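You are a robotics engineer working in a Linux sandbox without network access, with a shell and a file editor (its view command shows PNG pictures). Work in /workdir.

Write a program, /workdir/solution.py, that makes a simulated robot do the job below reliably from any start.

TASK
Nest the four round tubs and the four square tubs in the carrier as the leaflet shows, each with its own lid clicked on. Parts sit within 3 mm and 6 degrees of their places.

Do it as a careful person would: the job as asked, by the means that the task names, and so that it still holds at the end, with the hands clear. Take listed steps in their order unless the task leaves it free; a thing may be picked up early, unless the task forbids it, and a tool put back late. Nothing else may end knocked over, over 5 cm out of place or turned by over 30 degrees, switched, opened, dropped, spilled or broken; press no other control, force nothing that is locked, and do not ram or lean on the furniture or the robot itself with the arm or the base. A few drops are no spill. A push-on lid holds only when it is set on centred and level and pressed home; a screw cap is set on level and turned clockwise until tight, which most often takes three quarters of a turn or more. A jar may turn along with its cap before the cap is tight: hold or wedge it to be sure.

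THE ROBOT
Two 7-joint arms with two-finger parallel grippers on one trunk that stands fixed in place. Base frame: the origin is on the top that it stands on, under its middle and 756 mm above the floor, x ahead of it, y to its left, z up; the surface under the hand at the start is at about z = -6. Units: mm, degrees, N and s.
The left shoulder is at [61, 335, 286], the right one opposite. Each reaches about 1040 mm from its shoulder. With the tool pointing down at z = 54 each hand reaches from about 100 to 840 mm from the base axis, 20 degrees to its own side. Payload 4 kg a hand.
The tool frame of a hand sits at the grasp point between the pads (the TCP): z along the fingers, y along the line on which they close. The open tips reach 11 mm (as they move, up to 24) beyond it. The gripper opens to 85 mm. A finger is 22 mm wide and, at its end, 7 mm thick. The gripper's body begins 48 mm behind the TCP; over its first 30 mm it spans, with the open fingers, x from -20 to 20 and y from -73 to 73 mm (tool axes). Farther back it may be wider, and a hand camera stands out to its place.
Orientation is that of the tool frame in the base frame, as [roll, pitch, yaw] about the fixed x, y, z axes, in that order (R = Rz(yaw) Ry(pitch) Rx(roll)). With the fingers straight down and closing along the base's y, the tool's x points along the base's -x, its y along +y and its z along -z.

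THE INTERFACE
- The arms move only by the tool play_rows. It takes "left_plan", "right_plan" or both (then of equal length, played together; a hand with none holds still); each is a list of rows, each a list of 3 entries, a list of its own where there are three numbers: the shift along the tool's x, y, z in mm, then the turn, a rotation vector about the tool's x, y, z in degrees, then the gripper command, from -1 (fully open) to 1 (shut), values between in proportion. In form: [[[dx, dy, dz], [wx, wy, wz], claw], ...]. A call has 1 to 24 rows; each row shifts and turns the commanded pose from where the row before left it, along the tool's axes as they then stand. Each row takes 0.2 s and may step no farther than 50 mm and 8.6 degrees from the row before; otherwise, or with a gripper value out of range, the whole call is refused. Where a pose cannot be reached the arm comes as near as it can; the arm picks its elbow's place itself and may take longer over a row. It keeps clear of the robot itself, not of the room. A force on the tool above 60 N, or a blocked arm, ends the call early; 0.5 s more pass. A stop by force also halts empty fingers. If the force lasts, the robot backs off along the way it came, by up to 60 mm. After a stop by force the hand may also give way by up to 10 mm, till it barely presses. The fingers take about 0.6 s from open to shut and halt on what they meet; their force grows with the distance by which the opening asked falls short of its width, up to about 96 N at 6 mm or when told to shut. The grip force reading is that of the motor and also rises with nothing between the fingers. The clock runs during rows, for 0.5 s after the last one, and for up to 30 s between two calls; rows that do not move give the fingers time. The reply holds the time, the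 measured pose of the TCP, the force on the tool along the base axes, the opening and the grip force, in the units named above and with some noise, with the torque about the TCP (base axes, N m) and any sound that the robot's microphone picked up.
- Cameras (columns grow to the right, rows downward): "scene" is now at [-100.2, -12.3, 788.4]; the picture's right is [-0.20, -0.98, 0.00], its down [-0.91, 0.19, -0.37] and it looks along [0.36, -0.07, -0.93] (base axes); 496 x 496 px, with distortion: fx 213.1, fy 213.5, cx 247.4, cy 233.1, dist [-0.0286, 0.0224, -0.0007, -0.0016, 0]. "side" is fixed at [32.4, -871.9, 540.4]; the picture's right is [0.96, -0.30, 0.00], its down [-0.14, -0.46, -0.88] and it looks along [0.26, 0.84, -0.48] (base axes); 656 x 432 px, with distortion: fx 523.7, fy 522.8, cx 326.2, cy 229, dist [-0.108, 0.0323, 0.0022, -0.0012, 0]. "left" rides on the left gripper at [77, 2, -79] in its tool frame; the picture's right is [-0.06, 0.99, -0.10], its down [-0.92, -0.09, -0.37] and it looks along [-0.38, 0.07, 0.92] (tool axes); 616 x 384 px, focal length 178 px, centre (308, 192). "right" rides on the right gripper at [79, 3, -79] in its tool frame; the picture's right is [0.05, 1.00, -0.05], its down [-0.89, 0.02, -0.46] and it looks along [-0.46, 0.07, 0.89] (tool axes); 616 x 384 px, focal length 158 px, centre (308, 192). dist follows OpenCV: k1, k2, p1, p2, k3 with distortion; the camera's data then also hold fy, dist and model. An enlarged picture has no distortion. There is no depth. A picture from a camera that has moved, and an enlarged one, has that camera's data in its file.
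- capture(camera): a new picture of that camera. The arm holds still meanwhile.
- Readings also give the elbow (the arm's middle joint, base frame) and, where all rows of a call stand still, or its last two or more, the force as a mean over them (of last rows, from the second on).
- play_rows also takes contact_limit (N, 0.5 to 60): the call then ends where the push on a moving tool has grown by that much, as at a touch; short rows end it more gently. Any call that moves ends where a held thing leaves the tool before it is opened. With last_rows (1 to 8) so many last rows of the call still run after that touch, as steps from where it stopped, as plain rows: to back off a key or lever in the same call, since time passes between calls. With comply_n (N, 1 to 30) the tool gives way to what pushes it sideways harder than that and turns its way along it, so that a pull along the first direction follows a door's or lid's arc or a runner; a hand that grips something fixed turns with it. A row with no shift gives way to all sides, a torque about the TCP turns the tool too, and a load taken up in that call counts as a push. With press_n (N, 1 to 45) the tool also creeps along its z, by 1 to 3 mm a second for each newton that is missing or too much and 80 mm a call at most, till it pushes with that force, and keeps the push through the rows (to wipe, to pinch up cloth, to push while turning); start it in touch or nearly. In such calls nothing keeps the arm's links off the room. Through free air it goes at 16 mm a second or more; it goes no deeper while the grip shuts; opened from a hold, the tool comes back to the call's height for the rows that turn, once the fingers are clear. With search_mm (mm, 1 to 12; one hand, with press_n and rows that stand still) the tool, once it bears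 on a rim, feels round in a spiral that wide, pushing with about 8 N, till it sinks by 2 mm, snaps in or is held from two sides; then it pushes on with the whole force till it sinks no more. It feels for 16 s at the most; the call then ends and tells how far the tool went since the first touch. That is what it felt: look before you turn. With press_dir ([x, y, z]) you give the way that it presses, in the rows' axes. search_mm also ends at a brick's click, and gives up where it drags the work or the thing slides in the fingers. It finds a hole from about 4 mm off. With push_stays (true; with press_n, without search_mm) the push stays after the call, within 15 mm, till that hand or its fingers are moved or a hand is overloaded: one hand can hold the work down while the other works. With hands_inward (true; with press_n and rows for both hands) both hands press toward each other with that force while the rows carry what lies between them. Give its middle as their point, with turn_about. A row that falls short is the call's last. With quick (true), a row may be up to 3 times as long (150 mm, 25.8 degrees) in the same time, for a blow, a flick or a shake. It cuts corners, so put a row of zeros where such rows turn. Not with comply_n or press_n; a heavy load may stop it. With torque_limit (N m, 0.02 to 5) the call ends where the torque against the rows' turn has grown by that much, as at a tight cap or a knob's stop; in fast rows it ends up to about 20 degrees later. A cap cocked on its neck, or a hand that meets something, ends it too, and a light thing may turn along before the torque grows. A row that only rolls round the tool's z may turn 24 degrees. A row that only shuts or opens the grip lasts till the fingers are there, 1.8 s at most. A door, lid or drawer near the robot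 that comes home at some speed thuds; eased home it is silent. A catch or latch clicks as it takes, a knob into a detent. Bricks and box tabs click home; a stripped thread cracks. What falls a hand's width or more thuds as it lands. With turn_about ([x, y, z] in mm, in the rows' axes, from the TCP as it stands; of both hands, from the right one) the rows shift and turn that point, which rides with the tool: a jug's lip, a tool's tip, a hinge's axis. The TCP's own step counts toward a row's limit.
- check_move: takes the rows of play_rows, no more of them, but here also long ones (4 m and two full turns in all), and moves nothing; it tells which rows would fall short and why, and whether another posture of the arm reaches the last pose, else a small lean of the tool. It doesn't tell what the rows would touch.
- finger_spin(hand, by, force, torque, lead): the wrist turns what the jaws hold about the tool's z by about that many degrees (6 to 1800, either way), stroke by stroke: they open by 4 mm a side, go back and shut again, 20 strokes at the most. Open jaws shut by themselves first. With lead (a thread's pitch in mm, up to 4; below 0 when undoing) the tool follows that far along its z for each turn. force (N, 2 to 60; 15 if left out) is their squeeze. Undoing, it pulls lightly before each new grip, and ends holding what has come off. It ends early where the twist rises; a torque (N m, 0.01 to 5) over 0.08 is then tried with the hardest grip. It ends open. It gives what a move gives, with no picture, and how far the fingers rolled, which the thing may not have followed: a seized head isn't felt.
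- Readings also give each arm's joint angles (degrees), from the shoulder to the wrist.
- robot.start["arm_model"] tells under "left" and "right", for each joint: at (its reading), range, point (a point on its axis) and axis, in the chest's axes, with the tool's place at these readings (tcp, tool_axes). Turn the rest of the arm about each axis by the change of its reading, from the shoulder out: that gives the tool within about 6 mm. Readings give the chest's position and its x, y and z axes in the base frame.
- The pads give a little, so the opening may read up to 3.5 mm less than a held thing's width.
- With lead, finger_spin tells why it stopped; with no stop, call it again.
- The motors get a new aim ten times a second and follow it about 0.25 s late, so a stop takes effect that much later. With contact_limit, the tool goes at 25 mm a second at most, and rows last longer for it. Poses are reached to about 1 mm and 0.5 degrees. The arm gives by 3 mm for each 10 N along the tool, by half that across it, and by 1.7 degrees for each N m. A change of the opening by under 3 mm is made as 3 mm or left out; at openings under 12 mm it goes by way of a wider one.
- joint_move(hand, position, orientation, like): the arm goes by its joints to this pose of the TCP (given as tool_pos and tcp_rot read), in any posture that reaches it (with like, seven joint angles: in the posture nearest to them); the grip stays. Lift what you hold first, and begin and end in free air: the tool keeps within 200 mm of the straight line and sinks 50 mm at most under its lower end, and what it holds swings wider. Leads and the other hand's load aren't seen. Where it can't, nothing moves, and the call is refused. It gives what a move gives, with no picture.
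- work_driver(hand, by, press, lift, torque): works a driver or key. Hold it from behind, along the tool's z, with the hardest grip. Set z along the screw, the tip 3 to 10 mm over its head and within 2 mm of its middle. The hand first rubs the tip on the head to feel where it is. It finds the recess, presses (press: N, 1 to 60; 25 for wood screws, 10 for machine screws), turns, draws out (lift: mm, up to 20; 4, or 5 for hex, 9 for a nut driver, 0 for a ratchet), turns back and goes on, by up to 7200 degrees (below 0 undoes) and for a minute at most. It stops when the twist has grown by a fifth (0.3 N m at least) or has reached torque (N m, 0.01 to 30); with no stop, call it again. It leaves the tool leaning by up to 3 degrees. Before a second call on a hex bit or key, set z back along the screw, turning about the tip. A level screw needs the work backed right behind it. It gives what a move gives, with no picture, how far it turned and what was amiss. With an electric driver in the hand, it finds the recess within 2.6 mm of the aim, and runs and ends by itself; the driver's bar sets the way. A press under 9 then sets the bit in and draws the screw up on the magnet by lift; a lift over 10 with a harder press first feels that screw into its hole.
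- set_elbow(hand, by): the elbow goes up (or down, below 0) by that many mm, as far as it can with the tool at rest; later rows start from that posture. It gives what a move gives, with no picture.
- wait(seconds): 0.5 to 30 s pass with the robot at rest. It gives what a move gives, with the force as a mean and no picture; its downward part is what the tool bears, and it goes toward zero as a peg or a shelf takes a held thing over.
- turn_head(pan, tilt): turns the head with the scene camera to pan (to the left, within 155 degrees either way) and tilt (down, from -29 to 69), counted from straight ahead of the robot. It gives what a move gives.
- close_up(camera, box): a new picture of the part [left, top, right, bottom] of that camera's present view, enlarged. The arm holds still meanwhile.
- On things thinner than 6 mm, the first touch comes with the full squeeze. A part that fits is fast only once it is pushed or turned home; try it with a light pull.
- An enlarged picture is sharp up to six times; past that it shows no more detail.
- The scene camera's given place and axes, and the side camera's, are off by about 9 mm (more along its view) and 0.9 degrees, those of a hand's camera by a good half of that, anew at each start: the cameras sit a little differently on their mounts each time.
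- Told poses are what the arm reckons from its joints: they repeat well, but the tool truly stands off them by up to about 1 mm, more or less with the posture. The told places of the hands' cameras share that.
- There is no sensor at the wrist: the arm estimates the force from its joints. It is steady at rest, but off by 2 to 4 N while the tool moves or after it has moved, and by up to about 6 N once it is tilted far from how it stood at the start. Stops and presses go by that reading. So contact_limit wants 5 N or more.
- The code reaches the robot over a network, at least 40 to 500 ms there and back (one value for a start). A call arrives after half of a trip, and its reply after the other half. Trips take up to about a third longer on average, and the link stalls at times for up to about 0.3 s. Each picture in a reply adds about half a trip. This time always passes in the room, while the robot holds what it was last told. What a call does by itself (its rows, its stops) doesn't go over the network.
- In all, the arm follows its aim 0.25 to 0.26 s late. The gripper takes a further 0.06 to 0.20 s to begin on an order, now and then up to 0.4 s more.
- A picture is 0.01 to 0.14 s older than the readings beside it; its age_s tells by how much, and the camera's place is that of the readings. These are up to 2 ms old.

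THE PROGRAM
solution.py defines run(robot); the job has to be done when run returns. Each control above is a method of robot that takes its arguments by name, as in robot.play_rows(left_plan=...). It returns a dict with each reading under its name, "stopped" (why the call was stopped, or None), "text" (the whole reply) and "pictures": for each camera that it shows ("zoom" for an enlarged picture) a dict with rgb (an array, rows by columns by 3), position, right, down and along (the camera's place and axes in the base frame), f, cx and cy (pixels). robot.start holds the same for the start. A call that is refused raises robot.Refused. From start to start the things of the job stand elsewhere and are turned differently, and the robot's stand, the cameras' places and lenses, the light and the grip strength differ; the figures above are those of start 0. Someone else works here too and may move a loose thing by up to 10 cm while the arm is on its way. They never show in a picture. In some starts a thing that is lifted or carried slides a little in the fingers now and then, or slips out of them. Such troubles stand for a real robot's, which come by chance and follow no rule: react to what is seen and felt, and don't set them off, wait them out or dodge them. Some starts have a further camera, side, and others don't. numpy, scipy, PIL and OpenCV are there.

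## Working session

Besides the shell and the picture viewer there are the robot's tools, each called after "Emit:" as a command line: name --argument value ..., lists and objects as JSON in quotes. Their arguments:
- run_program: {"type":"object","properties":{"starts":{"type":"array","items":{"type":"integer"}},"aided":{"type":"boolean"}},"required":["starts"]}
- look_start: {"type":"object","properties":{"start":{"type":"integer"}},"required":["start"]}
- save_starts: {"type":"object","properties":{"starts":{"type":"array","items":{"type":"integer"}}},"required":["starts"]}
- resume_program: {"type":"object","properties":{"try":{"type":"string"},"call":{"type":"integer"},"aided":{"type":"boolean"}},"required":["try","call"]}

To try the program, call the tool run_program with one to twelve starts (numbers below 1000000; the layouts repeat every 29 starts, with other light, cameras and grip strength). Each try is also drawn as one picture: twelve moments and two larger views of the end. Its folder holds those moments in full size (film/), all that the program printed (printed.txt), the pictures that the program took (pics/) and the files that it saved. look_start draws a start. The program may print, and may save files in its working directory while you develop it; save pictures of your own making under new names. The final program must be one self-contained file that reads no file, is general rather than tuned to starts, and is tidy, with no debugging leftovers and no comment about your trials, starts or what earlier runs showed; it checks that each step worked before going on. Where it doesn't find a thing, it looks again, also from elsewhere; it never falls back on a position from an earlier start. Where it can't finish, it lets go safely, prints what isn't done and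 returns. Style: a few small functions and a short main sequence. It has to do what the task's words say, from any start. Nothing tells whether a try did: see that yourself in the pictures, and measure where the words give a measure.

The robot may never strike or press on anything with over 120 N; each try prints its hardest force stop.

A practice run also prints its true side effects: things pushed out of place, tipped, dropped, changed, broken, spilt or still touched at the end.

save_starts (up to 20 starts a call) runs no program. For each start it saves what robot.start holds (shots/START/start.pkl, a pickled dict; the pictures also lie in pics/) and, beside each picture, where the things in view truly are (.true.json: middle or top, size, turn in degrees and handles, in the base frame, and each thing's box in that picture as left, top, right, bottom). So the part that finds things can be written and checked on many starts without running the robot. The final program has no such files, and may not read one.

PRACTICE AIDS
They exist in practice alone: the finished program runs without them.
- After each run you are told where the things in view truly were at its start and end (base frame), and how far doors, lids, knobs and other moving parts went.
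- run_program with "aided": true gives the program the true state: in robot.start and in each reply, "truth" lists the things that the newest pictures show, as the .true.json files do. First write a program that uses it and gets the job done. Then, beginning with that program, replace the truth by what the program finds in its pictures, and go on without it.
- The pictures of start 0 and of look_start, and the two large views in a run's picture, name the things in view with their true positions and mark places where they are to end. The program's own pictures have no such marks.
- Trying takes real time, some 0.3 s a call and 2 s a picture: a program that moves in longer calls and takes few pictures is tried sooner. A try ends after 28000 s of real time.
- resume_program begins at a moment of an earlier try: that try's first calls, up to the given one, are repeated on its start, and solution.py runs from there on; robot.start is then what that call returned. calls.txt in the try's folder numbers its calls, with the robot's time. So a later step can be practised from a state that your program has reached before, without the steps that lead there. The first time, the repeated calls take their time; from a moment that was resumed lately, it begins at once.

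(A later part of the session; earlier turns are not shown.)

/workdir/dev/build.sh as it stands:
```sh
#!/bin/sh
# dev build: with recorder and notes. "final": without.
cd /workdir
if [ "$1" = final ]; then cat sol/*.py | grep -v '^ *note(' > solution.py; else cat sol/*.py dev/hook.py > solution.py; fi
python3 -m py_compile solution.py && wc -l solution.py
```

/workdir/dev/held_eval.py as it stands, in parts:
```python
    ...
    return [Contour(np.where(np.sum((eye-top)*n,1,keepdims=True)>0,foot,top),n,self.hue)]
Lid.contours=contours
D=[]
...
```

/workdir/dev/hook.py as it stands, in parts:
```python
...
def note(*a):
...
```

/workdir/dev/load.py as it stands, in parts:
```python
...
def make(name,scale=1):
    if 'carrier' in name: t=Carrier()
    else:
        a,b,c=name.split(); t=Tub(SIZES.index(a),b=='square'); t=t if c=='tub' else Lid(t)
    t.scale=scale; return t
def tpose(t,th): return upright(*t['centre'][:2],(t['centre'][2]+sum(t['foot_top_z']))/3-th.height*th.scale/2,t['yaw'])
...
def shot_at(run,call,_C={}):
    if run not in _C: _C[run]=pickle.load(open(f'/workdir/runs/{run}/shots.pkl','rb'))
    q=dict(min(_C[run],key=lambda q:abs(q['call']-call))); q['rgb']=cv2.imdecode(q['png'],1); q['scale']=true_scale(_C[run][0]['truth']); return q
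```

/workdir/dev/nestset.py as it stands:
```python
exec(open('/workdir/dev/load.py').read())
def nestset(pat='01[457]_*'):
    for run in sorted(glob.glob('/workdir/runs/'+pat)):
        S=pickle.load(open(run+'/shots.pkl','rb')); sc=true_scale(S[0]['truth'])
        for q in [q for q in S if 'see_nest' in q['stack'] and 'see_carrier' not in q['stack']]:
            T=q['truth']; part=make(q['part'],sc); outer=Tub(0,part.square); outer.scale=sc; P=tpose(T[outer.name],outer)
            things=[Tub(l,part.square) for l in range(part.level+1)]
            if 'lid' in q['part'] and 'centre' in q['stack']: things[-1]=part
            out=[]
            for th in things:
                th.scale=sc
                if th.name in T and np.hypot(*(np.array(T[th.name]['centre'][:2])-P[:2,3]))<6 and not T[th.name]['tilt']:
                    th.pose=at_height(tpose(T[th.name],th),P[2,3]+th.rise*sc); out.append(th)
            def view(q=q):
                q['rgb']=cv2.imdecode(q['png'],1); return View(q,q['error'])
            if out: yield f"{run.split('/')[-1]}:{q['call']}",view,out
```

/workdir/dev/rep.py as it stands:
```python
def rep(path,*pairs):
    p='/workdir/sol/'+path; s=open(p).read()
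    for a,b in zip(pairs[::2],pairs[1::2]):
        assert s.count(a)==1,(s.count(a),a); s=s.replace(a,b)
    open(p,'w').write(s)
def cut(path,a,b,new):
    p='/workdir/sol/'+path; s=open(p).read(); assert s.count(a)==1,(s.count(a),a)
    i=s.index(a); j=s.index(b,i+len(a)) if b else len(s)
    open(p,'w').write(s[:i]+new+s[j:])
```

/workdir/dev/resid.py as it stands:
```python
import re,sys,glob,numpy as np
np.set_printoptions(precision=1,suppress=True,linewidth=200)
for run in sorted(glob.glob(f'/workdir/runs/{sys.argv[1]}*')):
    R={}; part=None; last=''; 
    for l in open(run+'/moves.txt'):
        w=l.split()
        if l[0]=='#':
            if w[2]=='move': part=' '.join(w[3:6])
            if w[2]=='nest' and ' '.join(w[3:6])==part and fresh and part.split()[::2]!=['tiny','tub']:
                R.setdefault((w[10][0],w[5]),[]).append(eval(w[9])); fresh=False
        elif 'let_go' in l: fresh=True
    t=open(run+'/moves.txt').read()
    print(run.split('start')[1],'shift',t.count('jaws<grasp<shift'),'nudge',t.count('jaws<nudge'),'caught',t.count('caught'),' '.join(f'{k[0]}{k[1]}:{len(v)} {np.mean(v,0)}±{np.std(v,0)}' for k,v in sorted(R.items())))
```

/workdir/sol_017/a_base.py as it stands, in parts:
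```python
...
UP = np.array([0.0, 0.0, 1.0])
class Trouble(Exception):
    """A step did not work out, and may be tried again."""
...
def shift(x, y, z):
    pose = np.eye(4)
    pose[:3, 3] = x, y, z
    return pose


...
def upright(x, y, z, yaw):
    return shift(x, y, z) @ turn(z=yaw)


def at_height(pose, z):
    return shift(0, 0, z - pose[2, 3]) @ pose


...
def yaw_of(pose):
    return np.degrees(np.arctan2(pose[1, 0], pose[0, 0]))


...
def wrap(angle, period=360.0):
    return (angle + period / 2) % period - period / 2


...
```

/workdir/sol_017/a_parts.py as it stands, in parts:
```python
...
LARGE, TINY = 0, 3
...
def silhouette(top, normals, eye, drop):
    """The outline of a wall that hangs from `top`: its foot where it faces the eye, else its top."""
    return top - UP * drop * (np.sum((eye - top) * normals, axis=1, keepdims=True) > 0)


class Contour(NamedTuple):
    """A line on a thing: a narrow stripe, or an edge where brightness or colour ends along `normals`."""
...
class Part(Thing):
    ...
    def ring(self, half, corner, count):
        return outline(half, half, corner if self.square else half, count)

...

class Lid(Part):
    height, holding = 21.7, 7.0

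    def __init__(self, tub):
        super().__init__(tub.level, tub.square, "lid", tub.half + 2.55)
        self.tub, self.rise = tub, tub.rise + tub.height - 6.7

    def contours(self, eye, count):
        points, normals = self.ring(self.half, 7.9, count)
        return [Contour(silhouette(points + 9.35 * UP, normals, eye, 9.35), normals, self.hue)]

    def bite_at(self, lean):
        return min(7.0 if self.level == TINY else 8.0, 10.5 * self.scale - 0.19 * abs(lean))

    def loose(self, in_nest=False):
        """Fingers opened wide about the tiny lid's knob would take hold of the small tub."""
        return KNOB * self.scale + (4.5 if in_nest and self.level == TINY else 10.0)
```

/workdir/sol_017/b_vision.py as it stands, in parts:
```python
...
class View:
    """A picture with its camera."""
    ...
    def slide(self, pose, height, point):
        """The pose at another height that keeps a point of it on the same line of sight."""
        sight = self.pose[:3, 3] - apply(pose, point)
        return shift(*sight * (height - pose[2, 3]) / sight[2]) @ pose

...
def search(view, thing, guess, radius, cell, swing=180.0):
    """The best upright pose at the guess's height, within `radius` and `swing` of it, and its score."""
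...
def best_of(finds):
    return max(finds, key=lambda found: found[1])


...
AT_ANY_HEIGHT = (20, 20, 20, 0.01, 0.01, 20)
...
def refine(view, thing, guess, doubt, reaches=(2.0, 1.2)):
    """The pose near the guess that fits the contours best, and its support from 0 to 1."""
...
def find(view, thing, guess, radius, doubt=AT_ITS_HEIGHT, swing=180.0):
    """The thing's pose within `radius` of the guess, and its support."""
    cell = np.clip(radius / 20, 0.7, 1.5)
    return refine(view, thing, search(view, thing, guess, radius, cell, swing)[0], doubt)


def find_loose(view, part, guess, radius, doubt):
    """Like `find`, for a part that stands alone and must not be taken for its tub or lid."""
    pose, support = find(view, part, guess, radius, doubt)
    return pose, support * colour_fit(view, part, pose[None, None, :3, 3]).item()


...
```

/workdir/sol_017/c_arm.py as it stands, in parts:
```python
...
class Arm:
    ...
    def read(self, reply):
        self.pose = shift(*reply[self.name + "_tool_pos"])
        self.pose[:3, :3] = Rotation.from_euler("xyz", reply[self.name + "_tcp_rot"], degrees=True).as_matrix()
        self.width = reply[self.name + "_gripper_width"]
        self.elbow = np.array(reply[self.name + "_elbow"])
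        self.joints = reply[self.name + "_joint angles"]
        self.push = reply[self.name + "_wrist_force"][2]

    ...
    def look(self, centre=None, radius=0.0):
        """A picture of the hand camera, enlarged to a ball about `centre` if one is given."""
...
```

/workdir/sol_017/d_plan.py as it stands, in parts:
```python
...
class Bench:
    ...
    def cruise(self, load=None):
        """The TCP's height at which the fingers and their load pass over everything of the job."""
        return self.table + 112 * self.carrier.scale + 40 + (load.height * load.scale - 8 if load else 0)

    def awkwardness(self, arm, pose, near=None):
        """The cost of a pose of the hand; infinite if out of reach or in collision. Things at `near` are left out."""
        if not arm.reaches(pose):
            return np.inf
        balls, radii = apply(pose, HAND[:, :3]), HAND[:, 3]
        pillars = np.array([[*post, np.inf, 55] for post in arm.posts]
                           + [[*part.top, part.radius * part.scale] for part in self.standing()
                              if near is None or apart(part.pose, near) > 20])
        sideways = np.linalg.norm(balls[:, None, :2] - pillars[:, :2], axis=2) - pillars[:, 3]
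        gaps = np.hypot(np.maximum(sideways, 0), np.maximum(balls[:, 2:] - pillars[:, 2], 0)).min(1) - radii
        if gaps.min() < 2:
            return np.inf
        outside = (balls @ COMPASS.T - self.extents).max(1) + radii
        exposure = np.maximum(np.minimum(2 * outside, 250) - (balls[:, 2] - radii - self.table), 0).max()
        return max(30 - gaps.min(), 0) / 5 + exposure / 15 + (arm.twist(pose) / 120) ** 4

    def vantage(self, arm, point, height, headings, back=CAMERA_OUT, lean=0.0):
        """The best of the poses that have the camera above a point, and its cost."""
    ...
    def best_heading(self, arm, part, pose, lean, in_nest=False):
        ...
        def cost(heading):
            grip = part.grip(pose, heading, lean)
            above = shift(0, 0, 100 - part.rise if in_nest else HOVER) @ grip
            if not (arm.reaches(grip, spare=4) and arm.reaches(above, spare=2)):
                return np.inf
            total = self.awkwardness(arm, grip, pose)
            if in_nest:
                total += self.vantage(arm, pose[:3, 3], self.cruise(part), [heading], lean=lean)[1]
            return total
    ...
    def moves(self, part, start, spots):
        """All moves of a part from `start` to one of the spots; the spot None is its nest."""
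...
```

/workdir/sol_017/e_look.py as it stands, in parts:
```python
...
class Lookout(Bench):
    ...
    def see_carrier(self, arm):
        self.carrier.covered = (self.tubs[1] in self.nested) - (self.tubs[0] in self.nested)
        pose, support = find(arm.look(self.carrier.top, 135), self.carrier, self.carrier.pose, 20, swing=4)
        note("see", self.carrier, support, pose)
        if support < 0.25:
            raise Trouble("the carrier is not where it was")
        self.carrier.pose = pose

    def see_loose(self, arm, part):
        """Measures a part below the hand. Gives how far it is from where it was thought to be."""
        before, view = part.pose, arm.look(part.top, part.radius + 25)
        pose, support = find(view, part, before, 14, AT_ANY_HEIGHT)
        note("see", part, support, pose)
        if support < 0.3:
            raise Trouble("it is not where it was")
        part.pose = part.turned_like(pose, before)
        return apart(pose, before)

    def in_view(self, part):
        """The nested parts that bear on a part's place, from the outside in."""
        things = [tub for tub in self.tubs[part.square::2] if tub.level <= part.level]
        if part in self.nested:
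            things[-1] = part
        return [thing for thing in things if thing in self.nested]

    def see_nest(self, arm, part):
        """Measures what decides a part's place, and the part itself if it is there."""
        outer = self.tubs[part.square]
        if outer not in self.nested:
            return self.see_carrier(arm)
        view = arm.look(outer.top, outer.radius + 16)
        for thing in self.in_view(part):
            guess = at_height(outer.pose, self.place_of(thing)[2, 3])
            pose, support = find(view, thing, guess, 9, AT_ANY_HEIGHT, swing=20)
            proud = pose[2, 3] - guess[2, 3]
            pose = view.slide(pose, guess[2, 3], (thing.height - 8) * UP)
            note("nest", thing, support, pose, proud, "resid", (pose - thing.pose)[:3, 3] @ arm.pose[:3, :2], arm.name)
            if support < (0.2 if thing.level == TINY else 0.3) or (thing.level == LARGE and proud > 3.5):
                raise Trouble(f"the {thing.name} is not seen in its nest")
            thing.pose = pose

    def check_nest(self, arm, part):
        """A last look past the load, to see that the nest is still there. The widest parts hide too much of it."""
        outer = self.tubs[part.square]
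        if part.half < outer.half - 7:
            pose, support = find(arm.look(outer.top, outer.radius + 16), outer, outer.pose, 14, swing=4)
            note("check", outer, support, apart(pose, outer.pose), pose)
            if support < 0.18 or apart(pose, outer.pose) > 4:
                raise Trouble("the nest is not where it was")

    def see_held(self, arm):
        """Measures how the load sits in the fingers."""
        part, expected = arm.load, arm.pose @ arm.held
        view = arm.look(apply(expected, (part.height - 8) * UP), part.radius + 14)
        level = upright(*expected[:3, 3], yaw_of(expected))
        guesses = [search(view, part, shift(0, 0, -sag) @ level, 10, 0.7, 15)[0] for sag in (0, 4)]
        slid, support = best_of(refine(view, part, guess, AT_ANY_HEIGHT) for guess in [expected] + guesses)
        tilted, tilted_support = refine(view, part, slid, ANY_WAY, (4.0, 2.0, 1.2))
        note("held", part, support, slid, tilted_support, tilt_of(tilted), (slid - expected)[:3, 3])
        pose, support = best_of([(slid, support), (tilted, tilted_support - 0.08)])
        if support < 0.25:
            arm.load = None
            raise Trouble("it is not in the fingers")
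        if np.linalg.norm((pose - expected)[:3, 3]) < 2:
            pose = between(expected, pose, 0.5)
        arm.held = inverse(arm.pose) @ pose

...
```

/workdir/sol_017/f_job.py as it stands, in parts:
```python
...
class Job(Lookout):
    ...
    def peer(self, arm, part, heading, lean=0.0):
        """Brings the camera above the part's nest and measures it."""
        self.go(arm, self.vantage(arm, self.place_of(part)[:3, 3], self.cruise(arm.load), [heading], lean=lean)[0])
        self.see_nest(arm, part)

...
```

View /workdir/view/a.png

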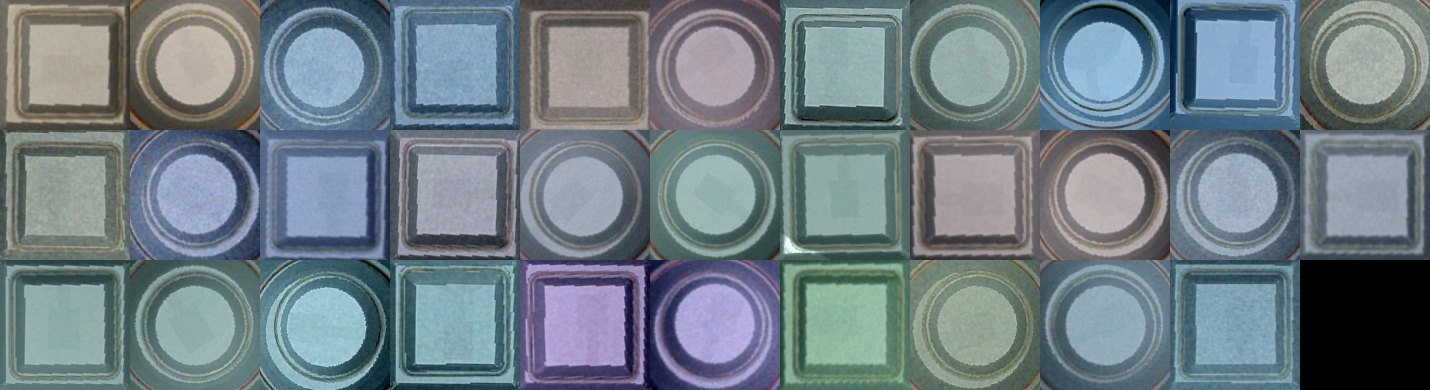

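```bash
cd /workdir && PYTHONPATH=dev python3 - <<'E'
from rep import *
rep('a_parts.py','''class Lid(Part):
''','''class Floor(Thing):
    """What shows of a nested tiny tub from straight above: its rim is faint, but its floor is a bright patch."""
    height = 3.0

    def __init__(self, tub):
        self.tub, self.scale, self.period, self.radius = tub, tub.scale, tub.period, tub.radius

    def contours(self, eye, count):
        points, normals = self.tub.ring(self.tub.half - 4.05, 0.5, count)
        return [Contour(points + self.height * UP, normals)]


class Lid(Part):
''','''        return [Contour(silhouette(points + 9.35 * UP, normals, eye, 9.35), normals, self.hue)]
''','''        return [Contour(silhouette(points + 10.3 * UP, normals, eye, 10.3), normals, self.hue)]
''','tub.half + 2.55','tub.half + 2.25')
cut('e_look.py','    def see_nest(self, arm, part):','    def check_nest(','''    def find_nested(self, view, part):
        """A nested part's pose, its support, and how much higher it looks than it should.

        The nested walls offer many wrong outlines, so the fit begins from several poses.
        """
        model = Floor(part) if isinstance(part, Tub) and part.level == TINY else part
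        height = self.place_of(part)[2, 3]
        guesses = [at_height(pose, height) for pose in (self.tubs[part.square].pose, part.pose)]
        guesses = [upright(*guess[:3, 3], yaw_of(guess)) for guess in guesses]
        guesses += [search(view, model, shift(0, 0, z) @ guesses[0], 9, 0.7, 20)[0] for z in (-1.5, 1.5)]
        pose, support = best_of(refine(view, model, guess, AT_ANY_HEIGHT) for guess in guesses)
        return view.slide(pose, height, (model.height - 8) * UP), support, pose[2, 3] - height

    def see_nest(self, arm, part):
        """Measures what decides a part's place, and the part itself if it is there."""
        outer = self.tubs[part.square]
        if outer not in self.nested:
            return self.see_carrier(arm)
        view = arm.look(outer.top, outer.radius + 16)
        for thing in self.in_view(part):
            pose, support, proud = self.find_nested(view, thing)
            note("nest", thing, support, pose, proud, "resid", (pose - thing.pose)[:3, 3] @ arm.pose[:3, :2], arm.name)
            if support < 0.3 or (thing.level == LARGE and proud > 3.5):
                raise Trouble(f"the {thing.name} is not seen in its nest")
            thing.pose = pose

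''')
rep('d_plan.py','''    def awkwardness(self''','''    def over_nest(self, arm, pose, heading, lean, load):
        """The hand's pose, and its cost, from which the camera sees all of a nest past the load."""
        height = self.table + (205 if load and load.level == LARGE else 180)
        return self.vantage(arm, pose[:3, 3], max(height, self.cruise(load)), [heading], lean=lean)

    def awkwardness(self''','''self.vantage(arm, pose[:3, 3], self.cruise(part), [heading], lean=lean)[1]''','''self.over_nest(arm, pose, heading, lean, part)[1]''')
rep('f_job.py','self.vantage(arm, self.place_of(part)[:3, 3], self.cruise(arm.load), [heading], lean=lean)[0]','self.over_nest(arm, self.place_of(part), heading, lean, arm.load)[0]')
E
sed -i 's/^Lid.contours=contours//; s/for t,f in .*: *$/for t,f in ((0,0),):/' dev/held_eval.py; python3 dev/held_eval.py | head -1 &
cat > dev/nest_eval.py <<'E'
exec(open('/workdir/dev/nestset.py').read())
R={}; rng=np.random.default_rng(0); bad=[]
class L(Lookout):
    def __init__(s): pass
    def place_of(s,p): return p.true
for name,view,things in nestset(sys.argv[1]):
    v=view(); B=L(); B.tubs=[things[0]]*2; E=[]
    for th in things:
        th.true=th.pose; th.pose=shift(*rng.normal(0,.8,2),0)@th.pose
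        th.pose,s,pr=B.find_nested(v,th); E.append(((th.pose-th.true)[:2,3],s,pr,wrap(yaw_of(th.pose)-yaw_of(th.true),90)*th.square))
    for th,(e,s,pr,a) in zip(things,E):
        d=np.hypot(*(e-E[0][0]*(th is not things[0]))); R.setdefault(th.name.replace('round ','').replace('square ',''),[]).append([d,s,pr,abs(a)])
        if d>2.2: bad.append(f'{name} {th.name} {d:.1f} {s:.2f}')
for k,v in sorted(R.items()):
    v=np.array(v); print('%-11s'%k,len(v),'rms %.2f max %.1f supmin %.2f dz %.1f±%.1f yaw %.1f'%(np.sqrt((v[:,0]**2).mean()),v[:,0].max(),v[:,1].min(),v[:,2].mean(),v[:,2].std(),v[:,3].max()))
print(bad)
E
timeout 570 python3 dev/nest_eval.py '01[57]_*'; wait
```

```text
0 0 heldL[-0.06  0.2   0.66] heldS[ 0.11 -0.26  0.64] looseL[ 0.09 -0.36  0.73] looseS[ 0.42 -0.74  0.88] nestL[0.17 0.42 0.77] nestS[0.14 1.02 0.84]
large lid   14 rms 1.10 max 1.8 supmin 0.65 dz -0.3±0.5 yaw 0.0
large tub   452 rms 0.93 max 1.9 supmin 0.37 dz 0.2±0.8 yaw 0.8
medium lid  33 rms 0.61 max 1.2 supmin 0.70 dz -0.9±0.6 yaw 0.9
medium tub  332 rms 0.59 max 1.3 supmin 0.43 dz 1.0±0.7 yaw 0.7
small lid   37 rms 0.66 max 1.1 supmin 0.71 dz -1.1±0.7 yaw 0.8
small tub   209 rms 0.61 max 1.4 supmin 0.48 dz 0.0±0.8 yaw 0.7
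tiny lid    43 rms 0.60 max 1.2 supmin 0.80 dz -1.3±0.9 yaw 0.7
tiny tub    77 rms 0.66 max 1.1 supmin 0.52 dz -0.1±0.9 yaw 1.3
[]
```

```bash
cd /workdir && dev/build.sh && cat > dev/errs.py <<'E'
import re,sys,glob,numpy as np
R={}; bad=[]
for run in sorted(glob.glob(f'/workdir/runs/{sys.argv[1]}*')):
    for l in open(run+'/moves.txt'):
        m=re.match(r'# (\d+) (see|held|survey|nest|seek2) (carrier|\w+ \w+ \w+) ([\d.]+).*ERR(\[\S+\])(?: a(\S+))?',l)
        if m:
            e=np.array(eval(m[5])); k=m[2]+' '+m[3].split()[-1]; a=abs(float(m[6] or 0))
            if np.hypot(*e[:2])>2.4 or abs(e[2])>3.5 or a>3: bad.append(f"{run.split('start')[1]}:{m[1]} {m[2]} {m[3]} {m[4]} {m[5]} {a}")
            else: R.setdefault(k,[]).append([np.hypot(*e[:2]),e[2],float(m[4])])
for k,v in sorted(R.items()):
    v=np.array(v); print('%-13s'%k,len(v),'rms %.2f dz %.1f±%.1f sup min %.2f mean %.2f'%(np.sqrt((v[:,0]**2).mean()),v[:,1].mean(),v[:,1].std(),v[:,2].min(),v[:,2].mean()))
print('; '.join(bad[:40]),len(bad))
E
python3 dev/errs.py '01[57]_'; (timeout 500 python3 dev/offline.py $(seq 0 14) > /tmp/o1.txt & timeout 500 python3 dev/offline.py $(seq 15 28) > /tmp/o2.txt; wait; cat /tmp/o1.txt /tmp/o2.txt | grep -E "NONE|\(|[0-9][0-9]>|[+-][0-9][0-9]")
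```

```text
1456 solution.py
held lid      348 rms 0.99 dz -0.1±0.7 sup min 0.52 mean 0.66
held tub      374 rms 0.96 dz 0.5±0.9 sup min 0.32 mean 0.49
nest lid      125 rms 0.97 dz -0.3±0.4 sup min 0.52 mean 0.78
nest tub      1067 rms 0.94 dz -0.6±0.4 sup min 0.22 mean 0.64
see carrier   45 rms 1.00 dz -0.5±0.4 sup min 0.38 mean 0.57
see lid       232 rms 0.94 dz 0.2±0.6 sup min 0.55 mean 0.82
see tub       260 rms 1.02 dz -0.1±0.7 sup min 0.53 mean 0.72
seek2 lid     8 rms 0.77 dz 0.5±0.4 sup min 0.79 mean 0.91
seek2 tub     3 rms 1.06 dz -0.6±0.6 sup min 0.64 mean 0.74
survey lid    94 rms 1.29 dz -0.9±1.4 sup min 0.70 mean 0.83
survey tub    115 rms 1.12 dz -1.1±0.9 sup min 0.60 mean 0.74
1:68 survey small square lid 0.88 [0.0,-3.0,-4.2] 0.2; 12:66 survey tiny round tub 0.77 [-0.9,-0.5,-3.7] 0.0; 2:66 survey tiny round tub 0.80 [-0.4,-1.2,-3.9] 0.0; 2:66 survey small square lid 0.87 [-1.9,-2.8,-2.9] 0.3; 2:66 survey medium square lid 0.72 [-3.0,-1.5,-2.8] 0.5; 2:451 see tiny round lid 0.08 [-80.8,-19.5,-7.4] 0.0; 3:83 survey tiny round lid 0.87 [0.2,3.6,-2.6] 0.0; 3:554 held medium round lid 0.62 [-1.0,2.4,-0.3] 0.0; 4:65 survey small round tub 0.74 [-1.9,-2.0,-3.0] 0.0; 4:65 survey small square tub 0.77 [-1.8,-1.9,-2.7] 0.5; 4:65 survey medium square lid 0.60 [-2.8,-0.4,-2.8] 0.4; 4:163 see medium round tub 0.08 [-52.4,7.8,-3.2] 0.0; 4:741 see medium square lid 0.42 [2.1,2.5,1.2] 0.6; 4:743 see medium square lid 0.38 [2.1,2.6,1.1] 0.5; 7:65 survey medium round tub 0.74 [1.3,2.1,-1.1] 0.0; 7:65 survey medium square lid 0.79 [2.5,-0.9,-3.7] 0.1; 7:65 survey large round lid 0.66 [1.2,-2.4,-0.6] 0.0; 1:83 survey small square lid 0.87 [-0.9,-3.0,-3.9] 0.3; 1:429 see tiny round lid 0.60 [-3.6,2.3,-5.7] 0.0; 1:431 see tiny round lid 0.55 [-4.4,3.0,-6.0] 0.0; 12:825 nest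 large square tub 0.35 [4.7,3.9,-0.5] 0.1; 16:77 survey medium round lid 0.83 [1.2,-0.2,-3.6] 0.0; 16:659 see medium square lid 0.43 [5.5,-1.3,0.6] 0.3; 17:78 survey medium round lid 0.80 [-0.5,-1.1,-4.0] 0.0; 17:586 nest small round lid 0.43 [-3.0,-0.3,-0.3] 0.0; 7:76 survey medium square lid 0.79 [2.0,0.1,-3.7] 0.1; 7:136 see medium square tub 0.16 [-76.9,-17.0,-0.6] 3.0; 7:422 nest tiny round tub 0.32 [-3.0,0.6,-1.1] 0.0; 7:507 nest tiny square tub 0.38 [-3.4,-0.6,-1.1] 0.6; 7:679 nest small square lid 0.57 [-5.4,0.4,-0.5] 0.3 30
2 r l-12(21) l l>r l l-18>r l r r l>r r l-6>r l r l>r t12
4 r l-6(10) r l>r r l-12>r r l>r r l>r r l>r r l>r l t12
5 r l r l>r r l>r r r l>r l-12>r r l>r r l r t7
6 l l-18(30) l l>r l l>r l r l l>r l r l l>r l t4
8 l r l r l l l r r r r r-12>l r r r t3
10 r l l r l l+6>l l l r r>l l r-18>l l r r t7
12 r l-6(13) l l>r l l-18>r l l>r l r r l>r r l l>r t13
13 r l r r r l r l+18>l l l-6>r r l+6>r l r-6>r r t6
15 l r l r r l-12>l r l>r l l>r r l r l l t5
21 r l r l l l l r>l r r>l l l+12>l r l r>l t14
24 l r l r-6>r l-18>l l+18>r r l r l r l r l l t6
25 l l r r r l r l+12>l r l l r l r r t5
26 l r r r r r-12>r r l r l r l l l+6>l l t7
28 l l-12(21) l l>r l l-6>r l l>r l l>r l r l l>r l>r t16
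```

```bash
cd /workdir && PYTHONPATH=dev python3 - <<'E'
from rep import *
rep('b_vision.py','''def find_loose(''','''def measure(view, thing, guess, radius, swing=180.0):
    """Like `find`, for a close view. Reflections and other walls offer wrong outlines, so several fits compete."""
    level = upright(*guess[:3, 3], yaw_of(guess))
    starts = [search(view, thing, shift(0, 0, z) @ level, radius, 0.7, swing)[0] for z in (-4.5, -1.5, 1.5, 4.5)]
    return best_of(refine(view, thing, start, AT_ANY_HEIGHT) for start in [guess] + starts)


def find_loose(''')
rep('e_look.py','''        pose, support = find(view, part, before, 14, AT_ANY_HEIGHT)
''','''        pose, support = measure(view, part, upright(*before[:3, 3], yaw_of(before)), 14)
''','''        level = upright(*expected[:3, 3], yaw_of(expected))
        guesses = [search(view, part, shift(0, 0, -sag) @ level, 10, 0.7, 15)[0] for sag in (0, 4)]
        slid, support = best_of(refine(view, part, guess, AT_ANY_HEIGHT) for guess in [expected] + guesses)
''','''        slid, support = measure(view, part, expected, 10, swing=15)
''')
cut('e_look.py','''        """A nested part's pose, its support''','    def see_nest(','''        """A nested part's pose, its support, and how much higher it looks than it should."""
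        model = Floor(part) if isinstance(part, Tub) and part.level == TINY else part
        height = self.place_of(part)[2, 3]
        pose, support = measure(view, model, upright(*part.pose[:2, 3], height, yaw_of(part.pose)), 9, swing=20)
        return view.slide(pose, height, (model.height - 8) * UP), support, pose[2, 3] - height

''')
E
cat > /tmp/a.py <<'E'
exec(open('/workdir/dev/load.py').read())
for run,c,n in (('015_start4',741,'medium square lid'),('015_start4',743,'medium square lid'),('017_start1',429,'tiny round lid'),('017_start1',431,'tiny round lid'),('017_start16',659,'medium square lid'),('015_start2',451,'tiny round lid'),('015_start4',163,'medium round tub'),('017_start7',136,'medium square tub')):
    q=shot_at(run,c); v=View(q,q['error']); th=make(n,q['scale']); P=tpose(q['truth'][th.name],th); g=shift(2,2,-3)@P
    if c in (451,163,136): g=upright(*q['tp'][:2],P[2,3],0)
    p,s=measure(v,th,g,14); print(c,(p-P)[:3,3],'%.2f'%s,end='; ')
E
python3 /tmp/a.py & timeout 570 python3 dev/nest_eval.py '017_*'; wait
```

```text
741 [0.09 0.42 1.48] 0.70; 743 [0.06 0.39 1.53] 0.57; 429 [ 0.16 -0.64  0.95] 0.92; 431 [ 0.   -0.51  0.75] 0.87; 659 [0.95 0.1  0.8 ] 0.77; 451 [-82.69 -17.94 -10.32] 0.08; 163 [-49.13  -9.05   2.55] 0.11; 136 [-75.84  -4.12  -1.79] 0.19; large lid   8 rms 1.11 max 1.8 supmin 0.65 dz -0.2±0.4 yaw 0.0
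large tub   230 rms 0.88 max 1.8 supmin 0.37 dz 0.2±0.5 yaw 0.6
medium lid  17 rms 0.69 max 1.2 supmin 0.75 dz -0.7±0.4 yaw 0.6
medium tub  168 rms 0.62 max 1.1 supmin 0.48 dz 1.0±0.5 yaw 0.6
small lid   22 rms 0.68 max 1.1 supmin 0.71 dz -1.2±0.6 yaw 0.6
small tub   102 rms 0.64 max 1.4 supmin 0.49 dz 0.1±0.7 yaw 0.6
tiny lid    20 rms 0.64 max 1.1 supmin 0.82 dz -1.2±0.8 yaw 0.7
tiny tub    34 rms 0.74 max 1.1 supmin 0.52 dz 0.1±0.6 yaw 0.3
[]
```

```bash
cd /workdir && dev/build.sh
```

```text
1455 solution.py
```

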